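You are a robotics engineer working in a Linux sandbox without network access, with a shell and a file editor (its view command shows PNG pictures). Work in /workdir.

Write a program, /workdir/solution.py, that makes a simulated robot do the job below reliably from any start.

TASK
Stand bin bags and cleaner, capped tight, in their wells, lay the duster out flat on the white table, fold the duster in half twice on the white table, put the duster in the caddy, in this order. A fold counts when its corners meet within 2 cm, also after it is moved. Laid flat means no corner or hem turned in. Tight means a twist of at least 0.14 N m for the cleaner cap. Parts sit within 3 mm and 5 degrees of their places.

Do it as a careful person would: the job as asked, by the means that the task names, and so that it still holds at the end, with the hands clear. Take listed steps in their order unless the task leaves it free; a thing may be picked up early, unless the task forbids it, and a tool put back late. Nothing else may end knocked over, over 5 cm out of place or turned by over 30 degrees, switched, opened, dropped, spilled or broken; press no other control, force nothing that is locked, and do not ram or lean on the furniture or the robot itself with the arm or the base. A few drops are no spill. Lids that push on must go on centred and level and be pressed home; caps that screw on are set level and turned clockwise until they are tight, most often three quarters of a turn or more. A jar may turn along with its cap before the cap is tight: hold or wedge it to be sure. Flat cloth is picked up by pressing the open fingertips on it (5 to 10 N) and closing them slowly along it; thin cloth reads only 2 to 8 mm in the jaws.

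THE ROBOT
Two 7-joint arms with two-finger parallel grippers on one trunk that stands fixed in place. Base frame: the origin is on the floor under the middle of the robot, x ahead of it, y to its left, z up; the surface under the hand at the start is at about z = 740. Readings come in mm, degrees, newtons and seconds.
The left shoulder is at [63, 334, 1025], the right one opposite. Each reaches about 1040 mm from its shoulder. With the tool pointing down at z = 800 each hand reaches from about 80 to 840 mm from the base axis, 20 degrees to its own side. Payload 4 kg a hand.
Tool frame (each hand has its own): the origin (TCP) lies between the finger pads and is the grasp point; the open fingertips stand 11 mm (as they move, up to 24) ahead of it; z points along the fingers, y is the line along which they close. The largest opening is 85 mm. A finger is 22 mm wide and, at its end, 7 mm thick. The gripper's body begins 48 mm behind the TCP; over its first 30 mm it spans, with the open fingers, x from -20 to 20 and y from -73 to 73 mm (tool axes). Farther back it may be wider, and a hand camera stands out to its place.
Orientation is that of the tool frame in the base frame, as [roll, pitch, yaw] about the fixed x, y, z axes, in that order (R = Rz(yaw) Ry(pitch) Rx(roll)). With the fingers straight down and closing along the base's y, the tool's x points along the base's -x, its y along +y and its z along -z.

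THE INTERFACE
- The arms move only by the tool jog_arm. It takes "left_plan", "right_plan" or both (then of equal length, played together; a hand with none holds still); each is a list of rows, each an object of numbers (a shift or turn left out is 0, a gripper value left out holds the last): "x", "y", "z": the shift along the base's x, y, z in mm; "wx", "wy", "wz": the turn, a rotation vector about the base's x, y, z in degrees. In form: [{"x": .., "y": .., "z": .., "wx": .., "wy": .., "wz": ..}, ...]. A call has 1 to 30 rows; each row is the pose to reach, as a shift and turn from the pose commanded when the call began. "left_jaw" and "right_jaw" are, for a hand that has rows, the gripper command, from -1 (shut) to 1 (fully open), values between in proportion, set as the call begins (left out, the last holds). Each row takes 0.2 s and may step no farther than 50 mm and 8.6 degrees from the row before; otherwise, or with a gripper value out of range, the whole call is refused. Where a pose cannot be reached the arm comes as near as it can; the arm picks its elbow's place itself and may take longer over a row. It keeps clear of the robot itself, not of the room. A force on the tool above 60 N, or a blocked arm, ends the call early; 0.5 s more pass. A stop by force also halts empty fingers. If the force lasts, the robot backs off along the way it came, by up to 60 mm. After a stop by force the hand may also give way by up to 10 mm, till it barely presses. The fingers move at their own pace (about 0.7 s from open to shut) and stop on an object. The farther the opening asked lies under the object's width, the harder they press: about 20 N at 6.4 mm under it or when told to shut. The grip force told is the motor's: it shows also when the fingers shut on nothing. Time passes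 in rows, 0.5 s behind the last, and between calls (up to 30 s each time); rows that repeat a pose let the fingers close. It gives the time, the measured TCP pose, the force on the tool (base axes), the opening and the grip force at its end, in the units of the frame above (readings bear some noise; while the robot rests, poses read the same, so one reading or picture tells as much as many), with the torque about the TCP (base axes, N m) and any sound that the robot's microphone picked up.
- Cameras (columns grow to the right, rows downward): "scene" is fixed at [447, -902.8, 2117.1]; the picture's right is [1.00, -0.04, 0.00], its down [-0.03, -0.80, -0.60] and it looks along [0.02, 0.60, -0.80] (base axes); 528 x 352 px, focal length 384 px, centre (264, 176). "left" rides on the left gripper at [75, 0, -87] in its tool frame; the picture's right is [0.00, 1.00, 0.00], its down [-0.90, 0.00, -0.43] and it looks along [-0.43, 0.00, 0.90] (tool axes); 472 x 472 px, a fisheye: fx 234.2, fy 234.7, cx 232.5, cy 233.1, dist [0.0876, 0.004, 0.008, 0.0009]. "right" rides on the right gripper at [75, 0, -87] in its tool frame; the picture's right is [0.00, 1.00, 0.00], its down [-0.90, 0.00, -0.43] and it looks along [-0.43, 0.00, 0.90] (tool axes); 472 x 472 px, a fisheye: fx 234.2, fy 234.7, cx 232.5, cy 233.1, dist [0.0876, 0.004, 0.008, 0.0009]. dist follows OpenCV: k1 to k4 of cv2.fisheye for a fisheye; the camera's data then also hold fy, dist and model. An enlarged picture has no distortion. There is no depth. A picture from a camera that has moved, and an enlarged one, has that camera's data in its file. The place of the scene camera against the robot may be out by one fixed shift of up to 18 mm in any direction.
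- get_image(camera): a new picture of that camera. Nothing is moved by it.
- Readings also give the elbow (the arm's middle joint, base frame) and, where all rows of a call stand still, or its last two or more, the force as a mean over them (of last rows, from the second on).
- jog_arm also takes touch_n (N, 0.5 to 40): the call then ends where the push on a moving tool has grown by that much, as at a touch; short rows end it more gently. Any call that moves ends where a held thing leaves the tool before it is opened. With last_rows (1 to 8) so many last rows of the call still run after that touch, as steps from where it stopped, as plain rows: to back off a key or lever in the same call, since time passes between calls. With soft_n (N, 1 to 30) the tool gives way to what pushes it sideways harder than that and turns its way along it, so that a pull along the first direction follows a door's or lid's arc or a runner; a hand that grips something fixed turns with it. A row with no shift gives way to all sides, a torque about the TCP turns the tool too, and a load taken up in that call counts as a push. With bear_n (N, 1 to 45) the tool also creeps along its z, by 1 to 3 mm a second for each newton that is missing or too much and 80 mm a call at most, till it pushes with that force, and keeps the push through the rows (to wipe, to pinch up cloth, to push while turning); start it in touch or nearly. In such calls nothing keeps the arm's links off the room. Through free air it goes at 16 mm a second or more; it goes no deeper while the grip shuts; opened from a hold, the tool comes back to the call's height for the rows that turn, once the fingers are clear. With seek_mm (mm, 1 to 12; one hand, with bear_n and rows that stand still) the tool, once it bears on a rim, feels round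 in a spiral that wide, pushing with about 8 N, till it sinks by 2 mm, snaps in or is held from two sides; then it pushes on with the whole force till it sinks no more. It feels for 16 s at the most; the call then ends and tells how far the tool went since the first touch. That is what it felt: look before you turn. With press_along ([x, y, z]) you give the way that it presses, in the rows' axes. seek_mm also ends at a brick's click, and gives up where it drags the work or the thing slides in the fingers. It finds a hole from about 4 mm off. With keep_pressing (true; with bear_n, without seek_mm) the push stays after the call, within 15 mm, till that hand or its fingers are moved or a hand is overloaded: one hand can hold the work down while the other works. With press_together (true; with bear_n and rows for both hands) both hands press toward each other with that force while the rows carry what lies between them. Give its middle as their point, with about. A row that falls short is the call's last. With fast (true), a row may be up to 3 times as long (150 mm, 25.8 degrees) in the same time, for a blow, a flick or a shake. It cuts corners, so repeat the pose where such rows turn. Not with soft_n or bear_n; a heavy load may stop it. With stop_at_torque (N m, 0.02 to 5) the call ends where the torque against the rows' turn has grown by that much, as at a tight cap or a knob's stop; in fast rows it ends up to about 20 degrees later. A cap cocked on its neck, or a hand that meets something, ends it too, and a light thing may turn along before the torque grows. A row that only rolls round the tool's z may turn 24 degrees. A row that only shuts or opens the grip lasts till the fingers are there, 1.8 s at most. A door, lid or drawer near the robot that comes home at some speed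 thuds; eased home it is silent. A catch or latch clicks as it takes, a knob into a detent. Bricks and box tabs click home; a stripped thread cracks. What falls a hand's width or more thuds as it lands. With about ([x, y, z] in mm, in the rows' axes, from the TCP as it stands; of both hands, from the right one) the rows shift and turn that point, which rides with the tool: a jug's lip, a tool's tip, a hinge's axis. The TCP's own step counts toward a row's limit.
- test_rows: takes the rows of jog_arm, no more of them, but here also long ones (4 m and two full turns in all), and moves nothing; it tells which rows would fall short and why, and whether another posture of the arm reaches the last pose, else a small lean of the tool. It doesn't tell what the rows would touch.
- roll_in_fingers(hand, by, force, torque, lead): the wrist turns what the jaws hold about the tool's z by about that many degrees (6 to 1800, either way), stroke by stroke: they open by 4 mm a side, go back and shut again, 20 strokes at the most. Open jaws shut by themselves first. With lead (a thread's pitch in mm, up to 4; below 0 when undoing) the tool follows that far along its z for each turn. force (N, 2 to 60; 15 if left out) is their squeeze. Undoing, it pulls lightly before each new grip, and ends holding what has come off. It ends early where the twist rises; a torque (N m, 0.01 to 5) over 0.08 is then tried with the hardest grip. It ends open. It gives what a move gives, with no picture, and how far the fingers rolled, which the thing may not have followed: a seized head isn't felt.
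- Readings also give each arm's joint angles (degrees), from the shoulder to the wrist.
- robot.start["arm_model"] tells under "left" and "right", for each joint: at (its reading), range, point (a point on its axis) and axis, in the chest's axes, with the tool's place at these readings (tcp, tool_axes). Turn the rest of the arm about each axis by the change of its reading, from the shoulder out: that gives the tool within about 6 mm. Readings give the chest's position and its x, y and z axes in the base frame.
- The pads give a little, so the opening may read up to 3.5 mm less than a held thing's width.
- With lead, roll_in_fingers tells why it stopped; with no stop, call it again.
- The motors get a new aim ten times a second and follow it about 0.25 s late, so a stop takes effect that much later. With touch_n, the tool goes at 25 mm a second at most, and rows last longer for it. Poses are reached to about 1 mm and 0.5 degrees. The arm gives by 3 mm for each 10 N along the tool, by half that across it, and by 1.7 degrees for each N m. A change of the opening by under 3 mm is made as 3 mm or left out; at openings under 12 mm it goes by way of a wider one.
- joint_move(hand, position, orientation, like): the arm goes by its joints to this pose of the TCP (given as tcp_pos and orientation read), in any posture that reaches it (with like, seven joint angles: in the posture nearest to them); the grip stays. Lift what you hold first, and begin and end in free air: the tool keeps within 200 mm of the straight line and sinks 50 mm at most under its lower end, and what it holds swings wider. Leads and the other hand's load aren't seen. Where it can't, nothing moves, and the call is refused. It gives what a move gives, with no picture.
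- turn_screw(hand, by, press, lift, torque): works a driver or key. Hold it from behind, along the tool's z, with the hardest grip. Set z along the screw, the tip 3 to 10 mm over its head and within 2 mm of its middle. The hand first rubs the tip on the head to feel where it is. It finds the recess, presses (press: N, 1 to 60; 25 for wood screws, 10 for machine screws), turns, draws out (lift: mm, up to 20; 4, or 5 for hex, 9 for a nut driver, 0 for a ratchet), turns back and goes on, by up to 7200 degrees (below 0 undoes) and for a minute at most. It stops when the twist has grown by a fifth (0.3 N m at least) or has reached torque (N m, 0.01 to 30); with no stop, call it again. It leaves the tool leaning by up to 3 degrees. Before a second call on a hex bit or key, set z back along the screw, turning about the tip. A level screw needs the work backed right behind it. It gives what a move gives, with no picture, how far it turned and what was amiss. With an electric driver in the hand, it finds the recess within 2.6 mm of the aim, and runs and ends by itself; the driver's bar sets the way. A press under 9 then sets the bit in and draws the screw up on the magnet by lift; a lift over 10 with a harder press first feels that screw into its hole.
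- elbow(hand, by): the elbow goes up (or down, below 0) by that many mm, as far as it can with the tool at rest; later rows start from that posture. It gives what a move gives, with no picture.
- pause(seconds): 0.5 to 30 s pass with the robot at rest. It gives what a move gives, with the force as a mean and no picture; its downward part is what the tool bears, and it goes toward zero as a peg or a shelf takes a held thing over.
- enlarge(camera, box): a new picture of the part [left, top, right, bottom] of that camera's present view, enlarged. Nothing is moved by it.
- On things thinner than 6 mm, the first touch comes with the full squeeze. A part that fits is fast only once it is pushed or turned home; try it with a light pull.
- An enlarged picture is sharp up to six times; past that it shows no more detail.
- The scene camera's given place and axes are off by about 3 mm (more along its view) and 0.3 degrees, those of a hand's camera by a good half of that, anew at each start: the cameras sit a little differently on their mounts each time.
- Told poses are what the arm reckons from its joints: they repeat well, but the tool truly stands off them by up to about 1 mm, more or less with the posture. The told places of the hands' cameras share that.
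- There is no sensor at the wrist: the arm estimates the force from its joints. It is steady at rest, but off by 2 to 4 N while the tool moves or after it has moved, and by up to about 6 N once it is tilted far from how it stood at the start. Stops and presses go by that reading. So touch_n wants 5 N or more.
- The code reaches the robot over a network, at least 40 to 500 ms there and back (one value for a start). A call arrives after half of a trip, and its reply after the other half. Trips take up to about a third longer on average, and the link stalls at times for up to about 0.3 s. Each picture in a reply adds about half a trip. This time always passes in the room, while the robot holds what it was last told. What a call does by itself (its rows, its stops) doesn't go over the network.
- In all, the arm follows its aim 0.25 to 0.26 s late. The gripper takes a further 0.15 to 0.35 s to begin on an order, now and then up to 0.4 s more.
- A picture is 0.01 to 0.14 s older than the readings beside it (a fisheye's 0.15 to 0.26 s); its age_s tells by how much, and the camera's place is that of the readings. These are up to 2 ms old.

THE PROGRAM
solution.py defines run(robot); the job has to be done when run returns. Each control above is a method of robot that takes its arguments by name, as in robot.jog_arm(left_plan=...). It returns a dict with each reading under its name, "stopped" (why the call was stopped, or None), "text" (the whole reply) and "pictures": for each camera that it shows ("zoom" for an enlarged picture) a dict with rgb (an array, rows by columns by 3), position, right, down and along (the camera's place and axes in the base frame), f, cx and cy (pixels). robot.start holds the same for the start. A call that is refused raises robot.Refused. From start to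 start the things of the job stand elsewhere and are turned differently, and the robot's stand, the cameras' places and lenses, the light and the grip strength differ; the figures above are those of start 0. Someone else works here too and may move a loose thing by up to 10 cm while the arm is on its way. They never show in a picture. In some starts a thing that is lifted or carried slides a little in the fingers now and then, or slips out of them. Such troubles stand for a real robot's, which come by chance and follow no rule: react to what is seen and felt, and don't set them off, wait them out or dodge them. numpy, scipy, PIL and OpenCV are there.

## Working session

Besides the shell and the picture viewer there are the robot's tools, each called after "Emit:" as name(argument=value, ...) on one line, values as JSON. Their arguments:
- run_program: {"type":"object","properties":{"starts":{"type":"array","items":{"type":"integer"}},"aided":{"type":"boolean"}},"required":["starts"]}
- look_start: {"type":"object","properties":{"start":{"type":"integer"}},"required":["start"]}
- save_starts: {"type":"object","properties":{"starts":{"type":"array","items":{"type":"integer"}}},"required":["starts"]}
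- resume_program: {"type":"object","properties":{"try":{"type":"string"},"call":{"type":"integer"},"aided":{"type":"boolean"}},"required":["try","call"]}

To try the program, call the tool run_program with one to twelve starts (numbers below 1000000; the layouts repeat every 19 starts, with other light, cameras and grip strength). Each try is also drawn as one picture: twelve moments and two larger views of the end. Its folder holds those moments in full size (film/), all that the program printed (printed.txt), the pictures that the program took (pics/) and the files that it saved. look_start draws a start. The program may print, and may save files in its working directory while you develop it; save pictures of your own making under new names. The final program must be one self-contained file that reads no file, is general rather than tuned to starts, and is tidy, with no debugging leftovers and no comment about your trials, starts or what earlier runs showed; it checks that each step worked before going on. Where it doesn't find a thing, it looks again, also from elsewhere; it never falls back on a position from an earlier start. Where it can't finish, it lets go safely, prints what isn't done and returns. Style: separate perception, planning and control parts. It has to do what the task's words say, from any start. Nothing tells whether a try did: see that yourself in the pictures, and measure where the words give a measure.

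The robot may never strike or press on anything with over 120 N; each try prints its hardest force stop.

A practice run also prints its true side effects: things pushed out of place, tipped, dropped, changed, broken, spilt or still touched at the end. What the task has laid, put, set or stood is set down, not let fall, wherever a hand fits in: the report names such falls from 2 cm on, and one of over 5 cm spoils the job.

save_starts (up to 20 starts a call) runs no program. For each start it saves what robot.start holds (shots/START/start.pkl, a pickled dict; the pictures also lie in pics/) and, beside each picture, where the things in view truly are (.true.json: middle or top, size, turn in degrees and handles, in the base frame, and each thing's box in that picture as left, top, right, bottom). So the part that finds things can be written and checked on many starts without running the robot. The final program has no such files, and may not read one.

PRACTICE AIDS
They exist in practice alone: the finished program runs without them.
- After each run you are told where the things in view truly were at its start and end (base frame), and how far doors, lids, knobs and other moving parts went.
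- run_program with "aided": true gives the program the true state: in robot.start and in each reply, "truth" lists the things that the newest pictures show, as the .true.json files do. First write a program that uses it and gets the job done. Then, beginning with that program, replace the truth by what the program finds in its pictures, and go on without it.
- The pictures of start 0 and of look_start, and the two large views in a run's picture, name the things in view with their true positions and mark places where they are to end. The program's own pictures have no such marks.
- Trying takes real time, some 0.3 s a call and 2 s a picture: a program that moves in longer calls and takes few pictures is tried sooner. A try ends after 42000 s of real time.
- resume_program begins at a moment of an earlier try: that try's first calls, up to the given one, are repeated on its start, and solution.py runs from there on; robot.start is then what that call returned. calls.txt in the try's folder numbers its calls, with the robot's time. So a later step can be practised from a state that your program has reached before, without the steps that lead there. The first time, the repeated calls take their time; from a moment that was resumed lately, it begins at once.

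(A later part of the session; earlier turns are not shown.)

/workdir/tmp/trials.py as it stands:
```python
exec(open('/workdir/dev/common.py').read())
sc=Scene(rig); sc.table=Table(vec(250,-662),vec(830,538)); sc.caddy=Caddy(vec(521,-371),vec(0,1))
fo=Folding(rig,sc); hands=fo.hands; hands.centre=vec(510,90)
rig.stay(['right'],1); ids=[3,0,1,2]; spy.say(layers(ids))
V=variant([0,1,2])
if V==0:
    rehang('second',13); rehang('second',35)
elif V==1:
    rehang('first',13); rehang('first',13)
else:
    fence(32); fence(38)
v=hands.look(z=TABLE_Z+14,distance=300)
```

```bash
cd /workdir && cat src/f_cloth_planning.py src/i_duster.py
```

```text
# ----------------------------------------------------------------------
# Pinches on the duster
# ----------------------------------------------------------------------

@dataclass(frozen=True)
class Stack:
    """How so many layers are pinched.

    The inner finger presses on them `bite` in from their edge.  The outer one, lower by `drop`,
    sweeps the edge in till it stands between the pads as a ridge about `ridge` wide.
    """
    layers: int
    bite: float
    drop: float
    ridge: float

    @property
    def opening(self):
        return self.bite + 8

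    @property
    def top(self):
        return TABLE_Z + 2 + 4 * self.layers


SINGLE, DOUBLE, FOURFOLD = Stack(1, 44, 0, 6), Stack(2, 54, 4, 10), Stack(4, 50, 12, 16)
CORNER_INSET = 22.0


@dataclass(frozen=True)
class Pinch:
    """A hand's pinch with its inner finger on `pin`; `inward` points from the outer finger to it."""
    hand: str
    pin: np.ndarray
    inward: np.ndarray
    yaw: float
    stack: Stack = SINGLE
    tilt: float = 0.0
    centred: bool = False

    @staticmethod
    def on_edge(hand, edge, inward, yaw=None, stack=SINGLE):
        yaw = yaw_closing_along(hand, edge, inward) if yaw is None else yaw
        return Pinch(hand, edge + inward * stack.bite, inward, yaw, stack)

    def pose(self, opening, z):
        """The pose at that opening, with the inner fingertip on the pin at the height z."""
        lean = math.asin(min(self.stack.drop / (opening + 7), 0.38))
        to_middle = np.append(self.inward * math.cos(lean), math.sin(lean)) * -opening / 2 * (not self.centred)
        return Pose(at_height(self.pin, z) + to_middle, self.yaw,
                    self.inward * math.degrees(lean) + left_of(self.inward) * self.tilt).backed(tips_ahead(opening))

    @property
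    def start(self):
        return self.pose(self.stack.opening, self.stack.top)

    def possible(self, table, caddy, most_strain=6):
        return (table.holds(self.pin - self.inward * self.stack.bite, 6)
                and abs(self.yaw - easy_yaw(self.hand, self.pin)) < 160
                and clearance(self.start, self.stack.opening, {}, caddy) > 4
                and strain(self.hand, self.start) <= most_strain)


def flat_middle(table, caddy):
    """Where the duster is laid out: beside the caddy and as near as both hands work well."""
    return vec(max(table.low[0] + 20, 310), caddy.middle[1] + CADDY_SIZE[1] / 2 + 50) + DUSTER_SIDE / 2


def hem_point(run, distance):
    """The point so far along a line that has the cloth on its left, and the way into the cloth."""
    index = round(distance / RUN_STEP)
    inward = left_of(unit(run[min(index + 7, len(run) - 1)] - run[max(index - 7, 0)]))
    return run[index] + inward * 2, inward


def run_length(run):
    return (len(run) - 1) * RUN_STEP


@dataclass
class Spread:
    """Two pinches on one hem, `span` apart along it; the cloth is to trail toward `side` * x."""
    pinches: dict
    span: float
    side: int

    @property
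    def chord(self):
        return self.pinches["left"].pin - self.pinches["right"].pin

    @property
    def turn(self):
        return wrap(90 - heading(self.chord))

    def end_yaw(self, hand):
        pinch = self.pinches[hand]
        return pinch.yaw + self.turn + wrap(heading(vec(self.side, 0)) - heading(pinch.inward) - self.turn)

    def spare_room(self, middle):
        """The gap between the hands where they are nearest; none if a wrist would come to its end."""
        room = min(norm(self.chord), self.span)
        for hand, way in zip(HANDS, (1, -1)):
            if abs(self.end_yaw(hand) - easy_yaw(hand, middle + vec(-100, way * 100))) > 160:
                return 0.0
            room -= 55 if direction(self.end_yaw(hand) + 180)[1] * way > 0 else 100
        return room

    def ways(self, middle):
        """Lift the duster till it hangs from the taut hem, then lay it down, drawing it along."""
        bite = SINGLE.bite
        end = middle + vec(self.side * (bite - DUSTER_SIDE / 2), (DUSTER_SIDE - 2 * CORNER_INSET - self.span) / 4)
        start = (self.pinches["left"].pin + self.pinches["right"].pin) / 2
        hung = end + vec(self.side * (DUSTER_SIDE - 6), 0)
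        ways = {}
        for hand, way in zip(HANDS, (1, -1)):
            yaw, end_yaw = self.pinches[hand].yaw, self.end_yaw(hand)
            ways[hand] = []
            for share, height in ((0, 70), (0.2, 170), (0.4, 240), (0.6, 290), (0.8, 330), (1, 330)):
                width = norm(self.chord) + (self.span - 3 - norm(self.chord)) * share
                aside = direction(heading(self.chord) + self.turn * share) * way * width / 2
                tips = at_height(start + (hung - start) * share + aside, TABLE_Z + height)
                ways[hand].append(tips_pose(hand, tips, yaw + (end_yaw - yaw) * share))
            for place, height in ((hung, 255), (end + vec(self.side * 76, 0), 36), (end, 10)):
                ways[hand].append(tips_pose(hand, at_height(place + aside, TABLE_Z + height), end_yaw))
        return ways


def plan_spread(runs, table, caddy, chance):
    """The widest two-handed hold on one of the hems; None if none is wide enough."""
    middle = flat_middle(table, caddy)
    best, best_worth = None, 0.0
    for run in runs:
        luck = chance.uniform(0, 25)
        for insets in product(CORNER_INSET + 2 + vec(0, 25, 50, 80), repeat=2):
            span = run_length(run) - sum(insets)
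            if span < 125 or span > DUSTER_SIDE - 30 or span + luck < best_worth:
                continue
            ends = [hem_point(run, insets[0]), hem_point(run, run_length(run) - insets[1])]
            for side, *flips in product((1, -1), (0, 180, -180), (0, 180, -180)):
                spread = Spread({hand: Pinch.on_edge(hand, *end, yaw_closing_along(hand, *end) + flip)
                                 for hand, end, flip in zip(HANDS, ends[::side], flips)}, span, side)
                room = spread.spare_room(middle)
                worth = span + luck - abs(spread.turn) / 6 - max(60 - room, 0) / 4
                if (worth > best_worth and room > 15 and abs(spread.turn) < 95
                        and all(pinch.possible(table, caddy) for pinch in spread.pinches.values())):
                    best, best_worth = spread, worth
    return best


def plan_trail(view, table, caddy, chance):
    """A left-handed pinch, at a corner if there is one, and the yaw at which the cloth trails from it."""
    options = []
    for run in view.hem_runs():
        length = run_length(run)
        for tip, distance, aslant in ((run[0], CORNER_INSET, 45), (run[-1], length - CORNER_INSET, -45)):
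            edge, inward = hem_point(run, distance)
            at_corner = view.corners_near(tip, direction(heading(inward) - aslant), 10)
            options.append((min(length, 120) + 100 * bool(at_corner), edge, inward, aslant, SINGLE))
    outline = view.outline()
    for distance in np.arange(20, run_length(outline) - 20, 40):
        edge, inward = hem_point(outline, distance)
        options.append((norm(edge - outline.mean(0)) / 4, edge, inward, 0, DOUBLE))
    for _, edge, inward, aslant, stack in sorted(options, key=lambda option: chance.uniform(0, 70) - option[0]):
        turn = wrap(-90 + aslant - heading(inward))
        pinch = Pinch.on_edge("left", edge, inward, yaw_closing_along("left", edge, inward, turn), stack)
        if pinch.possible(table, caddy, most_strain=15):
            return pinch, turn
    return None


def trail_way(pinch, turn, middle):
    """Lift the duster till it hangs free, then lay it down, drawing it away from the caddy."""
    x = middle[0] - 20
    stops = [(x, middle[1] + 60, 330), (x, middle[1] - 110, 420), (x, middle[1] + 140, 90), (x, middle[1] + 230, 10)]
    return ([tips_pose("left", at_height(pinch.pin, TABLE_Z + 110), pinch.yaw)]
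            + [tips_pose("left", vec(x, y, TABLE_Z + height), pinch.yaw + turn) for x, y, height in stops])


def fold_way(pinch, goal, shares):
    """Poses at those shares of an arch from the pinch to `goal`, leaning more and more ahead."""
    start = at_height(pinch.pin, pinch.stack.top)
    poses = []
    for share in shares:
        gone = share / 2 + (1 - math.cos(math.pi * share)) / 4
        tips = start + (goal - start) * gone + vec(0, 0, 85 * math.sin(math.pi * share))
        poses.append(tips_pose(pinch.hand, tips, pinch.yaw, pinch.inward * 10))
    return poses


# ----------------------------------------------------------------------
# The duster
# ----------------------------------------------------------------------

class ClothHands:
    """Looks at the duster, pinches it and lets it go."""

    def __init__(self, rig, scene):
        self.rig, self.scene = rig, scene
        self.centre = flat_middle(scene.table, scene.caddy) + vec(60, 280)

    def rest(self, *hands):
        for hand in hands:
            pose = self.rig.pose(hand)
            if norm(pose.point - REST[hand].point) > 20:
                self.rig.insist({hand: pose.at(max(pose.point[2], CLEAR_Z))}, opening=FULLY_OPEN)
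                self.rig.unwind(hand, REST[hand])

    def look(self, z=TABLE_Z + 4, distance=400):
        """A sharp view of the whole duster from above its middle."""
        rig, table = self.rig, self.scene.table
        spots = [table.low + spot for spot in vec((200, 650), (250, 950), (250, 300), (400, 650))]
        for _ in range(9):
            hand = "left" if self.centre[1] > table.low[1] + 760 else "right"
            self.rest(other(hand))
            rig.insist({hand: rig.pose(hand).at(max(rig.point(hand)[2], CLEAR_Z))}, opening=FULLY_OPEN)
            rig.unwind(hand, viewing_pose(hand, at_height(self.centre, z), distance))
            rig.stay([hand], 1)
            outline = ClothView([rig.picture(hand)], (table.low + table.high) / 2, TABLE_SIZE / 2 + 30, z, 2).outline()
            if len(outline) < 100:
                if not spots:
                    break
                self.centre = spots.pop(0)
                continue
            low, high = outline.min(0) - 15, outline.max(0) + 15
            seen_from, self.centre = self.centre, (low + high) / 2
            if norm(self.centre - seen_from) < 80:
                counts = np.ceil((high - low) / 200).astype(int)
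                half = (high - low) / counts / 2
                tiles = [rig.close_up(hand, at_height(low + half * (2 * vec(*tile) + 1), z), half + 6)
                         for tile in np.ndindex(*counts)]
                return ClothView([tile for tile in tiles if tile], self.centre, (high - low) / 2, z, 0.7)
        raise Lost("the duster was not found on the table")

    def sight(self, hand, corner, inward, z=TABLE_Z + 4, reach=25):
        """The corner nearest to where one is expected, as the hand's own camera sees it; None if none is."""
        camera = self.rig.close_up(hand, at_height(corner, z), reach + 22)
        tips = ClothView([camera], corner, reach + 22, z, 0.7).corners_near(corner, inward, reach) if camera else []
        return min(tips, key=lambda tip: norm(tip - corner), default=None)

    def hover(self, pinches):
        rig = self.rig
        opening = max(pinch.stack.opening for pinch in pinches.values())
        self.rest(*(hand for hand in HANDS if hand not in pinches))
        ways = {hand: [pinch.start.at(CLEAR_Z), pinch.start.shifted(z=55)] for hand, pinch in pinches.items()}
        if not rig.move(ways, opening=opening, hold=1):
            raise Trouble("the hands did not get over the duster")

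    def pinch(self, pinches, force=7):
        """Press the open fingertips on the duster and close them along it, the inner ones staying put."""
        rig = self.rig
        stack = next(iter(pinches.values())).stack
        rig.move({hand: pinch.start for hand, pinch in pinches.items()}, step=20)
        rig.bear(pinches, force)
        for share in (0.66, 0.33, 0):
            width = stack.ridge + (stack.opening - stack.ridge) * share
            self._slide(pinches, width, width if share else 0, force)
        rig.move({hand: rig.pose(hand).shifted(*pinch.inward * 4, 12) for hand, pinch in pinches.items()}, step=12)
        self.check_hold(pinches)

    def _slide(self, pinches, width, opening, force, shares=(0.15, 0.6, 1)):
        goals = {}
        for hand, pinch in pinches.items():
            now, was = self.rig.pose(hand), self.rig.opening(hand)
            fingertips = now.backed(-tips_ahead(was)).point[2] + was / 2 * math.sin(math.radians(now.lean @ pinch.inward))
            goals[hand] = [now.toward(pinch.pose(width, fingertips), share) for share in shares]
        self.rig.move(goals, opening=opening, bear_n=force, press_along=[0, 0, -1])

    def check_hold(self, hands):
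        if min(self.rig.opening(hand) for hand in hands) < 1.8:
            raise Trouble("the duster is not between the fingers")

    def carry(self, ways, step):
        arrived = self.rig.move(ways, step=step, hold=1)
        self.check_hold(ways)
        if not arrived:
            raise Trouble("the duster could not be carried all the way")

    def release(self, outward, stack, opening, force=5):
        """Pin the duster under one finger of each hand while the other one opens `outward`."""
        rig = self.rig
        rig.bear(outward, force)
        pins = {}
        for hand, way in outward.items():
            pose = rig.pose(hand)
            tips = pose.backed(-tips_ahead(0)).point[:2]
            pins[hand] = Pinch(hand, tips - way * rig.opening(hand) / 2, -way, pose.yaw, stack,
                               tilt=pose.lean @ left_of(-way))
        for width in np.linspace(stack.ridge, opening, 4)[1:]:
            self._slide(pins, width, width, force, shares=(0, 0.5, 1))
        rig.move({hand: rig.pose(hand).shifted(z=15) for hand in outward}, step=8)
        rig.insist({hand: rig.pose(hand).shifted(z=60) for hand in outward}, step=20)

    def let_go(self):
        """Set down whatever the hands still hold of the duster, and take them away."""
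        rig = self.rig
        for hand in HANDS:
            pose = rig.pose(hand)
            if 1 < rig.opening(hand) < 25 and pose.point[2] > TABLE_Z + 60:
                over_caddy = self.scene.caddy.gap(pose.point) < 40
                rig.move({hand: pose.at(TABLE_Z + (85 if over_caddy else 50))}, step=25)
        for hand in HANDS:
            if rig.opening(hand) < 25:
                rig.stay([hand], 2, opening=50)
        self.rest(*HANDS)


class Folding:
    """Lays the duster out flat, folds it twice and puts it in the caddy's tray."""

    SKEW = 9.0

    def __init__(self, rig, scene):
        self.rig, self.scene = rig, scene
        self.hands = ClothHands(rig, scene)
        self.chance = np.random.default_rng(0)

    # Laying out

    def lay_flat(self):
        """Shake the duster out till it lies flat where it can be folded; return its corners."""
        table, caddy = self.scene.table, self.scene.caddy
        middle = flat_middle(table, caddy)
        for _ in range(24):
            view = self.hands.look()
            corners = view.flat_corners()
            if corners is not None and self._foldable(corners, middle):
                return corners
            try:
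                spread = plan_spread(view.hem_runs(), table, caddy, self.chance)
                if spread:
                    self._spread(spread, middle)
                else:
                    self._trail(plan_trail(view, table, caddy, self.chance), middle)
            except Trouble as trouble:
                print(f"Trouble: {trouble}.")
                self.hands.let_go()
        raise Trouble("the duster did not come to lie flat")

    def _foldable(self, corners, middle):
        return (norm(corners.mean(0) - middle) < 40 and abs(heading(corners[1] - corners[0])) < 12
                and self.scene.caddy.gap(corners).min() > 25 and self.scene.table.holds(corners, 4).all())

    def _spread(self, spread, middle):
        hands = self.hands
        hands.hover(spread.pinches)
        hands.pinch(spread.pinches)
        hands.carry(spread.ways(middle), step=[30] + [40] * 5 + [25] * 3)
        hands.centre = middle
        hands.release({hand: vec(-spread.side, 0) for hand in HANDS}, SINGLE, 60)

    def _trail(self, plan, middle):
        if plan is None:
            raise Trouble("no edge of the duster is within reach")
        hands, (pinch, turn) = self.hands, plan
        hands.hover({"left": pinch})
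        hands.pinch({"left": pinch})
        hands.carry({"left": trail_way(pinch, turn, middle)}, step=[30, 45, 45, 30, 25])
        hands.centre = middle + vec(-20, 70)
        hands.release({"left": -direction(heading(pinch.inward) + turn)}, SINGLE, 60)

    # Folding

    def fold_first(self, corners):
        """Take the near corners over onto the far ones; return where those lay at the last."""
        hands = self.hands
        near, far = dict(right=corners[0], left=corners[3]), dict(right=corners[1], left=corners[2])
        left = unit(near["left"] - near["right"])
        ahead = -left_of(left)
        within = {"left": -left, "right": left}

        def pinches():
            return {hand: Pinch.on_edge(hand, near[hand] + within[hand] * CORNER_INSET, ahead,
                                        heading(-within[hand]) % 360 + (180 if hand == "left" else -180))
                    for hand in HANDS}

        def ways(shares):
            return {hand: fold_way(pinch, at_height(far[hand] + within[hand] * CORNER_INSET + left * self.SKEW
                                                    - ahead * SINGLE.bite, TABLE_Z + 13), shares)
                    for hand, pinch in pinches().items()}

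        hands.hover(pinches())
        for hand in HANDS:
            seen = hands.sight(hand, near[hand], ahead + within[hand], reach=10)
            if seen is None:
                raise Trouble("the duster no longer lies where it was seen")
            near[hand] = (near[hand] + seen) / 2
        hands.pinch(pinches())
        hands.carry(ways(np.arange(1, 9) / 10), step=40)
        for share in (0.96, 1.0):
            for hand in HANDS:
                seen = hands.sight(hand, far[hand], within[hand] - ahead)
                far[hand] = far[hand] if seen is None else seen
            hands.carry(ways([share]), step=20)
        hands.centre = corners.mean(0) + ahead * DUSTER_SIDE / 4
        hands.release({hand: ahead for hand in HANDS}, replace(SINGLE, drop=-4), 70)
        return far

    def fold_second(self, far):
        """Take the right end of the strip over onto its left end."""
        hands = self.hands
        left = unit(far["left"] - far["right"])
        nearer = left_of(left)
        edge = far["right"] + nearer * 35
        goal = at_height(far["left"] + nearer * 35 - left * (DOUBLE.bite - 12), TABLE_Z + 24)
        pinch = min((Pinch.on_edge(hand, edge, left, stack=DOUBLE) for hand in HANDS),
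                    key=lambda pinch: 2 * strain(pinch.hand, pinch.start)
                    + strain(pinch.hand, Pose(goal + vec(0, 0, 24), pinch.yaw, left * 10)))
        hands.hover({pinch.hand: pinch})
        hands.pinch({pinch.hand: pinch})
        hands.carry({pinch.hand: fold_way(pinch, goal, np.arange(1, 11) / 10)}, step=[40] * 8 + [20] * 2)
        hands.centre = far["left"] + (nearer - left) * DUSTER_SIDE / 4
        hands.release({pinch.hand: left}, replace(DOUBLE, drop=-6), 80)

    # Into the tray

    def put_in_tray(self, view):
        """Take the folded duster by its fold and draw it over the tray's wall."""
        hands, caddy = self.hands, self.scene.caddy
        outline = view.outline()
        middle = (outline.min(0) + outline.max(0)) / 2
        fold = outline[(np.abs(outline[:, 0] - middle[0]) < 40) & (outline[:, 1] < middle[1])]
        slope, y = np.polyfit(fold[:, 0] - middle[0], fold[:, 1], 1)
        pinch = Pinch.on_edge("right", vec(middle[0], y), unit(vec(-slope, 1)), stack=FOURFOLD)
        yaw = pinch.yaw + wrap(heading(caddy.to_tray) - heading(pinch.inward))
        hands.hover({"right": pinch})
        hands.pinch({"right": pinch}, force=8)
        way = [tips_pose("right", at_height(caddy.tray + caddy.to_tray * along, TABLE_Z + height), yaw,
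                         caddy.to_tray * lean)
               for along, height, lean in ((175, 70, 0), (100, 65, -25), (30, 50, -25), (-15, 30, -25), (-30, 24, 15))]
        hands.carry({"right": way}, step=[20, 20, 15, 15, 15])
        hands.centre = caddy.tray
        hands.release({"right": -caddy.to_tray}, replace(FOURFOLD, drop=8), 60, force=7)
```

```bash
cd /workdir && cat src/g_control.py; cat dev/common.py dev/exp6.py
```

```text
# ======================================================================
# Control
# ======================================================================

FULLY_OPEN = 85.0
MOST_ROWS = 30


class Trouble(Exception):
    """A step did not work; the message says what was seen or felt."""


class Lost(Trouble):
    """A thing shows in none of the looks for it."""


class Rig:
    """The robot's two hands and their cameras, moved and aimed in the base frame."""

    def __init__(self, robot):
        self.robot = robot
        self.reading = dict(robot.start)
        self.lenses = {}
        self.gains = {}
        self.camera_error = {hand: np.zeros(3) for hand in HANDS}

    def call(self, name, **arguments):
        reply = getattr(self.robot, name)(**arguments)
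        self.reading.update(reply)
        return reply

    # Readings

    def point(self, hand):
        return vec(*self.reading[hand + "_tcp_pos"])

    def axes(self, hand):
        return Rotation.from_euler("xyz", self.reading[hand + "_orientation"], degrees=True).as_matrix()

    def pose(self, hand):
        last_joint = self.reading[hand + "_joint angles"][6] * (-1 if hand == "left" else 1)
        return Pose.from_axes(self.point(hand), self.axes(hand), easy_yaw(hand, self.point(hand)) + last_joint)

    def opening(self, hand):
        return self.reading[hand + "_opening"]

    def force(self, hand):
        return vec(*self.reading[hand + "_wrist_force"])

    def twist(self, hand):
        return self.reading[hand + "_ft_torque"][2]

    # Moves

    @staticmethod
    def _jaws(hands, opening):
        if opening is None:
            return {}
        return {hand + "_jaw": float(np.clip(2 * opening / FULLY_OPEN - 1, -1, 1)) for hand in hands}

    @staticmethod
    def _row(base, pose):
        values = (*(pose.point - base.point), *turn_between(base.axes, pose.axes))
        return {key: round(float(value), 3) for key, value in zip(("x", "y", "z", "wx", "wy", "wz"), values)}

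    def move(self, goals, step=45.0, opening=None, hold=0, **options):
        """Take each hand through its goals, `step` mm a row; tell whether nothing cut the move short."""
        goals = {hand: way if isinstance(way, list) else [way] for hand, way in goals.items()}
        legs = max(len(way) for way in goals.values())
        rows = plan_rows({hand: self.pose(hand) for hand in goals}, goals, np.broadcast_to(step, legs))
        rows = {hand: self._eased(poses) + poses[-1:] * hold for hand, poses in rows.items()}
        total = max(len(poses) for poses in rows.values())
        rows = {hand: poses[:1] * (total - len(poses)) + poses for hand, poses in rows.items()}
        for first in range(0, total - 1, MOST_ROWS):
            plans = {hand + "_plan": [self._row(poses[first], pose)
                                      for pose in poses[first + 1:first + 1 + MOST_ROWS]]
                     for hand, poses in rows.items()}
            reply = self.call("jog_arm", **plans, **self._jaws(goals, opening), **options)
            if reply["stopped"] or "out of reach" in reply["text"]:
                return False
        return True

    @staticmethod
    def _eased(poses):
        """The poses with more of them in front where the first one has far to lean."""
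        extra = int(norm(turn_between(poses[0].axes, poses[1].axes)) / 8.4)
        return [poses[0].toward(poses[1], i / (extra + 1)) for i in range(extra + 1)] + poses[1:]

    def insist(self, goals, **options):
        """Move, and go on if cloth that slides off the fingers has ended the call."""
        return self.move(goals, **options) or self.move(goals, **options)

    def aim(self, hand, pose):
        """Go to the pose, and correct what is left of the arm's error."""
        pose = within_reach(hand, pose)
        for _ in range(3):
            self.move({hand: pose})
            if norm(self.point(hand) - pose.point) < 0.4 and norm(turn_between(self.axes(hand), pose.axes)) < 0.25:
                return

    def travel(self, hand, pose, height, **options):
        """Go to the pose by way of at least that height."""
        now = self.pose(hand)
        return self.move({hand: [now.at(max(now.point[2], height)), pose.at(max(pose.point[2], height)), pose]},
                         **options)

    def stay(self, hands, rows, opening=None, **options):
        plans = {hand + "_plan": [{"z": 0.0}] * rows for hand in hands}
        return self.call("jog_arm", **plans, **self._jaws(hands, opening), **options)

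    def bear(self, hands, force):
        """Creep down till each hand presses with about that force."""
        for _ in range(4):
            self.stay(hands, 4, bear_n=force, press_along=[0, 0, -1])
            if all(self.force(hand)[2] > force - 3 for hand in hands):
                return

    def roll(self, hand, angle, **options):
        """Turn the hand about the upright, anticlockwise seen from above."""
        steps = math.ceil(abs(angle) / (10 if options else 20))
        rows = [{"wz": angle * (step + 1) / steps} for step in range(steps)]
        return self.call("jog_arm", **{hand + "_plan": rows + rows[-1:]}, **options)

    def unwind(self, hand, pose):
        """Go by the joints to the pose, with the elbow up and the wrist untwisted."""
        side = -1 if hand == "left" else 1
        like = [side * heading(outward(hand, pose.point)), 20, 0, 85, 0, 75,
                side * (pose.yaw - easy_yaw(hand, pose.point))]
        orientation = Rotation.from_matrix(pose.axes).as_euler("xyz", degrees=True)
        self.call("joint_move", hand=hand, position=pose.point.tolist(), orientation=orientation.tolist(),
                  like=[float(angle) for angle in like])

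    # Pictures

    def picture(self, hand):
        data = self.call("get_image", camera=hand)["pictures"][hand]
        to_tool = self.axes(hand).T
        self.lenses[hand] = (data, to_tool @ (data["position"] - self.point(hand)),
                             {key: to_tool @ data[key] for key in ("right", "down", "along")})
        if hand not in self.gains:
            self.gains[hand] = colour_gains(data["rgb"])
        return self._camera(hand, data)

    def _camera(self, hand, data):
        return Camera({**data, "rgb": data["rgb"] * self.gains[hand],
                       "position": data["position"] - self.axes(hand) @ self.camera_error[hand]})

    def close_up(self, hand, centre, half):
        """An enlarged picture of the level square round `centre`; None if that is out of view."""
        if hand not in self.lenses:
            self.picture(hand)
        data, mount, axes = self.lenses[hand]
        tool = self.axes(hand)
        lens = Camera({**data, "position": self.point(hand) + tool @ mount,
                       **{key: tool @ axis for key, axis in axes.items()}})
        square = vec((1, 1, 0), (1, -1, 0), (-1, 1, 0), (-1, -1, 0), (1, 0, 0), (-1, 0, 0), (0, 1, 0), (0, -1, 0))
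        pixels = lens.project(centre + square * np.append(np.broadcast_to(half, 2), 0))
        size = vec(*lens.rgb.shape[1::-1])
        low, high = np.clip(pixels.min(0), 20, size - 20), np.clip(pixels.max(0), 20, size - 20)
        if (high - low).min() < 12:
            return None
        box = [int(low[0]), int(low[1]), math.ceil(high[0]), math.ceil(high[1])]
        return self.enlarged(hand, box)

    def enlarged(self, hand, box):
        if hand not in self.lenses:
            self.picture(hand)
        return self._camera(hand, self.call("enlarge", camera=hand, box=box)["pictures"]["zoom"])
rig=Rig(spy)
def looked(a,v):
    save('look',v); return f'area {v.area/DUSTER_SIDE**2:.2f} runs {[round(run_length(r)) for r in v.hem_runs()]} corners {len(v.corners)}'
trace(ClothHands,'look',looked)
trace(ClothHands,'pinch',lambda a,r:{h:(p.pin.round().tolist(),round(heading(p.inward)),round(p.yaw),p.stack.layers,rig.opening(h)) for h,p in a[0].items()})
trace(ClothHands,'carry'); trace(ClothHands,'release')
trace(Folding,'_spread',lambda a,r:f'span {a[0].span:.0f} side {a[0].side} turn {a[0].turn:.0f}'); trace(Folding,'_trail')
def snap(name,cam='scene',box=None):
    p=spy.enlarge(camera=cam,box=box)['pictures']['zoom'] if box else spy.get_image(camera=cam)['pictures'][cam]
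    spy.show(name,np.ascontiguousarray(p['rgb'][...,::-1]))
def scene_zoom(name,point,half=45):
    c=Camera(spy.get_image(camera='scene')['pictures']['scene']); u,v=c.project(point)
    snap(name,'scene',[int(u-half),int(v-half),int(u+half),int(v+half)])
def ridge_pair(ends,inward,stack,tilt=0):
    P={}
    for h in HANDS:
        out=unit(ends[h]-ends[other(h)]); y=heading(out)+180; e=easy_yaw(h,ends[h])
        P[h]=Pinch(h,ends[h],inward,e+wrap(y-e),stack,-tilt*np.sign(out@left_of(inward)),True)
    return P
def drape(P,trail,mid,stops):
    c=np.mean([p.pin for p in P.values()],axis=0)
    W={h:[tips_pose(h,at_height(p.pin+(mid-c)*k+trail*a,TABLE_Z+z),p.yaw,left_of(p.inward)*p.tilt+trail*l) for k,a,z,l in stops] for h,p in P.items()}
    spy.say('leans',{h:[w.lean.round().tolist() for w in W[h]] for h in W}); return W
def slip_off(opening=30):
    rig.stay(HANDS,2,opening=opening); spy.say('opened',spy.duster())
    rig.insist({h:rig.pose(h).backed(45) for h in HANDS},step=12); spy.say('backed',spy.duster())
    rig.insist({h:rig.pose(h).shifted(z=80) for h in HANDS})
def iron(P,trail,low,opening=30,first=10,last=22,force=6):
    T={h:rig.pose(h).backed(-24).point for h in P}
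    rig.stay(HANDS,2,opening=opening)
    rig.insist({h:rig.pose(h).shifted(*(-trail*22),26) for h in HANDS},step=12); spy.say('backed',spy.duster())
    Q=lambda h,a,z: tips_pose(h,at_height(T[h][:2]-trail*a,TABLE_Z+z),P[h].yaw,left_of(P[h].inward)*P[h].tilt)
    rig.insist({h:[rig.pose(h).shifted(z=30),Q(h,first,low+50)] for h in HANDS},opening=0)
    rig.move({h:[Q(h,first,low+26),Q(h,(first+2*last)/3,low+10),Q(h,last,low)] for h in HANDS},step=8); spy.say('down',spy.duster())
    rig.bear(HANDS,force); spy.say('pressed',[rig.point(h)[2]-24-TABLE_Z for h in HANDS],spy.duster()); snap('pressed','left')
    rig.insist({h:[rig.pose(h).shifted(z=20),rig.pose(h).shifted(z=80)] for h in HANDS},step=[10,40]); spy.say('ironed',spy.duster())
def drape2(P,mid,stops,turn):
    """stops: (share of shift and turn, x ahead of mid, z, lean)"""
    c=np.mean([p.pin for p in P.values()],axis=0); W={}
    for h,p in P.items():
        W[h]=[]
        for k,a,z,l in stops:
            R=turn_matrix([0,0,turn*k])[:2,:2]; out=unit(R@(p.pin-c))
            pose=tips_pose(h,at_height(c+(mid-c)*k+R@(p.pin-c)+vec(a,0),TABLE_Z+z),p.yaw+turn*k,-out*abs(p.tilt))
            ax=turn_matrix([0,-l,0])@pose.axes
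            tips=pose.backed(-24).point
            W[h].append(Pose.from_axes(tips-24*ax[:,2],ax,pose.yaw))
    spy.say('leans',{h:[(w.lean.round().tolist(),round(strain(h,w))) for w in W[h]] for h in W}); return W
def quiet_drape(P,trail,mid,stops):
    c=np.mean([p.pin for p in P.values()],axis=0)
    return {h:[tips_pose(h,at_height(p.pin+(mid-c)*k+trail*a,TABLE_Z+z),p.yaw,left_of(p.inward)*p.tilt+trail*l) for k,a,z,l in stops] for h,p in P.items()}
def stackup(trail):
    """corners sorted by height: (along trail, across, z) from the mean"""
    C=truth(); C=C[np.argsort(C[:,2])]; m=C.mean(0)
    return [(round((c-m)[:2]@trail),round((c-m)[:2]@left_of(trail)),round(c[2]-740)) for c in C],spread(C)
def variant(options):
    """each run takes the next option"""
    import fcntl
    with open('/workdir/tmp/counter','r+') as f:
        fcntl.flock(f,fcntl.LOCK_EX); n=int(f.read() or 0); f.seek(0); f.write(str(n+1)); f.truncate()
    o=options[n%len(options)]; spy.say('VARIANT',o); return o
def layers(ids,ax=(0,1)):
    """offsets (x,y) of the corners ids from the first one, heights, spread"""
    C=truth()[ids]; return ' '.join(f'({c[0]-C[0,0]:.0f},{c[1]-C[0,1]:.0f},z{c[2]-740:.0f})' for c in C)+f' spread {spread(C)} top {spy.thing("duster")["top_z"]-740:.0f} c1 {C[0,:2].round()}'
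def strip_ids():
    """bottom-left, top-left, top-right, bottom-right of a strip whose first fold was a ridge fold (start 1)"""
    return
def side_look(name,point,hand='left',yaw=270,dist=150,half=60):
    pose=Pose(at_height(point,TABLE_Z+90)-vec(*direction(yaw+180),0)*dist,yaw,direction(yaw+180)*35)
    rig.travel(hand,pose,900,opening=85,hold=1); c=rig.close_up(hand,at_height(point,TABLE_Z+10),half)
    if c: spy.show(name,np.ascontiguousarray(np.clip(c.rgb,0,255).astype(np.uint8)[...,::-1]))
def stack_views(name,corner,floor=TABLE_Z):
    """pictures of the open corner from -x, from the diagonal, from +y and from above"""
    cams=[]; t=at_height(corner,floor+10)
    hands.rest('right')
    for az,yaw,el,h in ((175,270,36,150),(135,225,40,170),(90,180,40,170),(135,225,80,230)):
        cam=at_height(t[:2]+direction(az)*h/math.tan(math.radians(el)),t[2]+h)
        pose=Pose(t,yaw,-direction(az)*(15 if el<60 else 0)); pose=replace(pose,point=cam-pose.axes@CAMERA_ON_TOOL)
        rig.travel('left',pose,880,opening=85,hold=2); c=rig.close_up('left',t,48)
        if c: cams.append(c)
    spy.keep(name,[camd(c) for c in cams])
    ims=[]
    for c in cams:
        im=np.ascontiguousarray(np.clip(c.rgb*1.2,0,255).astype(np.uint8)[...,::-1])
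        for p in c.project(truth()): cv2.circle(im,tuple(int(a) for a in p),2,(0,0,255),-1)
        ims.append(cv2.resize(im,None,fx=330/im.shape[0],fy=330/im.shape[0]))
    spy.show(name,np.hstack(ims))
def fold_pinch(view,stack=FOURFOLD):
    outline=view.outline(); middle=(outline.min(0)+outline.max(0))/2
    fold=outline[(np.abs(outline[:,0]-middle[0])<40)&(outline[:,1]<middle[1])]
    slope,y=np.polyfit(fold[:,0]-middle[0],fold[:,1],1)
    return Pinch.on_edge('right',vec(middle[0],y),unit(vec(-slope,1)),stack=stack)
def tidy(lean,end_lean=15,drag=60,lift=65,stack=FOURFOLD,drop=8):
    v=hands.look(z=TABLE_Z+14,distance=300); p=fold_pinch(v,stack)
    hands.hover({'right':p}); hands.pinch({'right':p},force=8); spy.say('  pinched',layers(ids))
    yaw=p.yaw+wrap(90-heading(p.inward)); T=vec(0,1)
    way=[tips_pose('right',at_height(p.pin+T*a,TABLE_Z+z),yaw,T*l) for a,z,l in ((10,lift,0),(-drag*0.3,lift,lean),(-drag*0.7,45,lean),(-drag,26,lean),(-drag-10,20,end_lean))]
    hands.carry({'right':way[:4]},step=[20,20,15,15]); spy.say('  dragged',layers(ids))
    hands.carry({'right':way[4:]},step=15); spy.say('  laid',layers(ids))
    hands.centre=p.pin+T*(20-drag)
    hands.release({'right':-T},replace(FOURFOLD,drop=drop),60,force=7); spy.say('TIDY',lean,layers(ids))
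def feed(pin,way,opening,delta,force=5,drop=-3,hand='left',layers_=4):
    st=Stack(layers_,opening-8,drop,opening-delta)
    p=Pinch(hand,pin,way,yaw_closing_along(hand,pin,way),st)
    hands.hover({hand:p}); rig.move({hand:p.start.shifted(z=10)},step=20); rig.bear([hand],force); spy.say('  pressed',layers(ids),rig.point(hand),rig.force(hand))
    for k in (0.5,1):
        w=opening-delta*k; hands._slide({hand:p},w,w,force); spy.say('  slid',layers(ids),rig.opening(hand))
    snap('fed',hand)
    rig.move({hand:rig.pose(hand).shifted(z=20)},step=8); rig.insist({hand:rig.pose(hand).shifted(z=60)},step=20); rig.stay([hand],5)
    spy.say('FED',layers(ids))
def arch(p,goal,shares,lean=10,height=85):
    start=at_height(p.pin,p.stack.top); W=[]
    for s in shares:
        g=s/2+(1-math.cos(math.pi*s))/4
        W.append(tips_pose(p.hand,start+(goal-start)*g+vec(0,0,height*math.sin(math.pi*s)),p.yaw,p.inward*lean+left_of(p.inward)*p.tilt))
    return W
def flip1(c,skew=12,stack=SINGLE,inset=22,lean=10,over=0,rel=None):
    """far corners onto near ones; c = near-right, far-right, far-left, near-left"""
    left=unit(c[3]+c[2]-c[0]-c[1]); back=left_of(left)
    ends={'left':c[2]-left*inset+back*stack.bite,'right':c[1]+left*inset+back*stack.bite}
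    P={h:replace(p,centred=False) for h,p in ridge_pair(ends,back,stack).items()}
    hands.hover(P); hands.pinch(P); snap('pinched1','right')
    G={'left':c[3]-left*inset,'right':c[0]+left*inset}
    hands.carry({h:arch(p,at_height(G[h]+left*skew-back*(stack.bite-over),TABLE_Z+13),np.arange(1,11)/10,lean) for h,p in P.items()},step=[40]*8+[20]*2)
    spy.say('held',pairs()); hands.centre=c.mean(0)+back*73
    hands.release({h:back for h in HANDS},rel or replace(SINGLE,drop=-4),70); spy.say('FOLD1',pairs())
def pairs():
    C=truth()[ids]; f=lambda a,b:f'({a[0]-b[0]:.0f},{a[1]-b[1]:.0f},z{a[2]-740:.0f})'
    return 'left',f(C[1],C[0]),'right',f(C[2],C[3])
def flip2(st=DOUBLE,over=0,lean=10,rel=None,near=22,far=128,dx=0):
    C=truth()[ids][:,:2]; cl,cr=C[:2].mean(0),C[2:].mean(0); left=unit(C[0]-C[3]); ahead=-left_of(left)
    edge=C[3]+ahead*max((C[2]-C[3])@ahead,0)
    ends={'left':edge+ahead*far+left*st.bite,'right':edge+ahead*near+left*st.bite}
    P={h:replace(p,centred=False) for h,p in ridge_pair(ends,left,st,tilt=7).items()}
    hands.hover(P); hands.pinch(P); snap('pinched2','right')
    shift=C[0]-C[3]+ahead*((cl-cr-C[0]+C[3])@ahead+dx)+left*(over-2*st.bite)
    hands.carry({h:arch(p,at_height(p.pin+shift,TABLE_Z+24),np.arange(1,11)/10,lean) for h,p in P.items()},step=[40]*8+[20]*2)
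    spy.say('held',layers(ids)); snap('held2','right'); hands.centre=cl+(ahead-left)*73
    hands.release({h:left for h in P},rel or replace(DOUBLE,drop=-6),80); spy.say('FOLD2',layers(ids))
def press(point,hand='left',force=6,yaw=None,slide=(0,0)):
    yaw=yaw or yaw_closing_along(hand,point,vec(0,1)); hands.rest(other(hand))
    a=tips_pose(hand,at_height(point-vec(*slide),TABLE_Z+55),yaw); b=tips_pose(hand,at_height(point,TABLE_Z+22),yaw)
    rig.travel(hand,a,850,opening=0); rig.move({hand:b},step=10); rig.bear([hand],force); spy.say('  pressed',layers(ids))
    rig.insist({hand:rig.pose(hand).shifted(z=60)},step=20); spy.say('PRESS',layers(ids))
def ease(delta,force=5,start=24,dx=26,hand='right',drop=-3):
    """pin B's protruding right end, slide A inward by opening"""
    C=truth()[ids][:,:2]; left=unit(C[0]-C[3]); ahead=-left_of(left)
    pin=C[3]+ahead*dx+left*9
    p=Pinch(hand,pin,-left,yaw_closing_along(hand,pin,left),Stack(2,start-8,drop,start))
    hands.hover({hand:p}); rig.move({hand:p.start.shifted(z=4)},step=20); rig.bear([hand],force); spy.say('  pressed',pairs(),rig.point(hand),rig.force(hand)); snap('ease0',hand)
    for k in (0.33,0.66,1):
        w=start+delta*k; hands._slide({hand:p},w,w,force,shares=(0,0.5,1)); spy.say('  slid',pairs(),rig.opening(hand),truth()[ids[3]])
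    snap('eased',hand)
    rig.move({hand:rig.pose(hand).shifted(z=20)},step=8); rig.insist({hand:rig.pose(hand).shifted(z=60)},step=20)
    spy.say('EASED',pairs())
def rehang(side='second',lean=13,end_lean=13,bite=50,hand='right',to=None):
    v=hands.look(z=TABLE_Z+14,distance=300); st=replace(FOURFOLD,bite=bite)
    if side=='second': p=fold_pinch(v,st)
    else:
        o=v.outline(); m=(o.min(0)+o.max(0))/2; f=o[(np.abs(o[:,1]-m[1])<40)&(o[:,0]>m[0])]
        sl,x=np.polyfit(f[:,1]-m[1],f[:,0],1); p=Pinch.on_edge(hand,vec(x,m[1]),unit(vec(-1,sl)),stack=st)
    hands.hover({p.hand:p}); hands.pinch({p.hand:p},force=8); spy.say('  pinched',layers(ids))
    T=p.inward; end=p.pin if to is None else to
    W=lambda L:{p.hand:[tips_pose(p.hand,at_height(end+T*a,TABLE_Z+z),p.yaw,T*l) for a,z,l in L]}
    hands.carry(W(((20,80,13),(90,150,13))),step=30); spy.say('  hung',layers(ids))
    hands.carry(W(((130,112,lean),(90,92,lean),(50,62,lean),(10,30,lean),(0,20,end_lean))),step=20); spy.say('  laid',layers(ids))
    hands.centre=end+T*25
    hands.release({p.hand:-T},replace(FOURFOLD,drop=8),60,force=7); spy.say('REHANG',side,lean,layers(ids))
def fence(push,xin=22):
    v=hands.look(z=TABLE_Z+14,distance=300); o=v.outline(); C=truth()[ids]; x=C[:,0].max()+xin+10
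    y0=o[np.abs(o[:,0]-x)<25][:,1].min(); y1=C[:,1].max()
    A={'left':tips_pose('left',vec(x,y1+12,TABLE_Z+2.5),270,opening=24),'right':tips_pose('right',vec(x,y0-14,TABLE_Z+2.5),90,opening=24)}
    rig.move({h:[p.at(CLEAR_Z),p.shifted(z=40)] for h,p in A.items()},opening=24,hold=1); rig.move(A,step=10,hold=1)
    for k in (0.4,0.7,1):
        rig.move({'left':A['left'].shifted(y=-push*k)},step=4,hold=1); spy.say('  pushed',push*k,layers(ids))
    snap('pushed','left'); snap('pushed_r','right')
    rig.insist({h:[rig.pose(h).shifted(y=s*12),rig.pose(h).shifted(y=s*25,z=60)] for h,s in zip(HANDS,(1,-1))},step=[6,30]); spy.say('FENCE',layers(ids))
from devrig import *
S=load_src(); globals().update({k:v for k,v in S.__dict__.items() if not k.startswith('__')})
TRIALS=open('/workdir/tmp/trials.py').read()
def camd(c):
    return dict(rgb=np.clip(c.rgb,0,255).astype(np.uint8),position=c.position,right=c.axes[0],down=c.axes[1],along=c.axes[2],f=c.focal[0],fy=c.focal[1],cx=c.centre[0],cy=c.centre[1],dist=c.dist,model='fisheye' if c.dist is not None else 'pin')
def order(C):
    m=C[:,:2].mean(0); a=[wrap(heading(c[:2]-m)) for c in C]
    return [int(np.argmin([abs(wrap(x-t)) for x in a])) for t in (135,-135,-45,45)]  # near-left, near-right, far-right, far-left
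def run(robot):
    spy=Spy(robot); S.print=spy.say
    def truth():
        d=spy.thing('duster'); return np.array(d['own_corners']) if d else np.zeros((4,3))
    def spread(C): return round(max(norm(a[:2]-b[:2]) for a in C for b in C))
    init=S.ClothView.__init__
    def spied(self,cameras,centre,half,z,step):
        init(self,cameras,centre,half,z,step); self.args=(cameras,centre,half,z,step)
    S.ClothView.__init__=spied
    def save(name,v,corners=True):
        c,*r=v.args; spy.keep(name,([camd(x) for x in c],*r))
        im=draw(v,v.corners if corners else (),truth() if spy.thing('duster') else (),gain=1.2); cv2.putText(im,f'{spy.no} c{spy.n} {name}',(4,14),0,0.5,(0,255,255),1); spy.show(name,im)
    def trace(cls,name,show=None):
        f=getattr(cls,name)
        def g(self,*a,**k):
            try: r=f(self,*a,**k)
            except S.Trouble as e:
                spy.say(name,'RAISED',e); raise
            spy.say(name,show(a,r) if show else '',spy.duster()); return r
        setattr(cls,name,g)
    try:
        exec(TRIALS,{**globals(),**locals()})
    except Exception: spy.say(traceback.format_exc())
```

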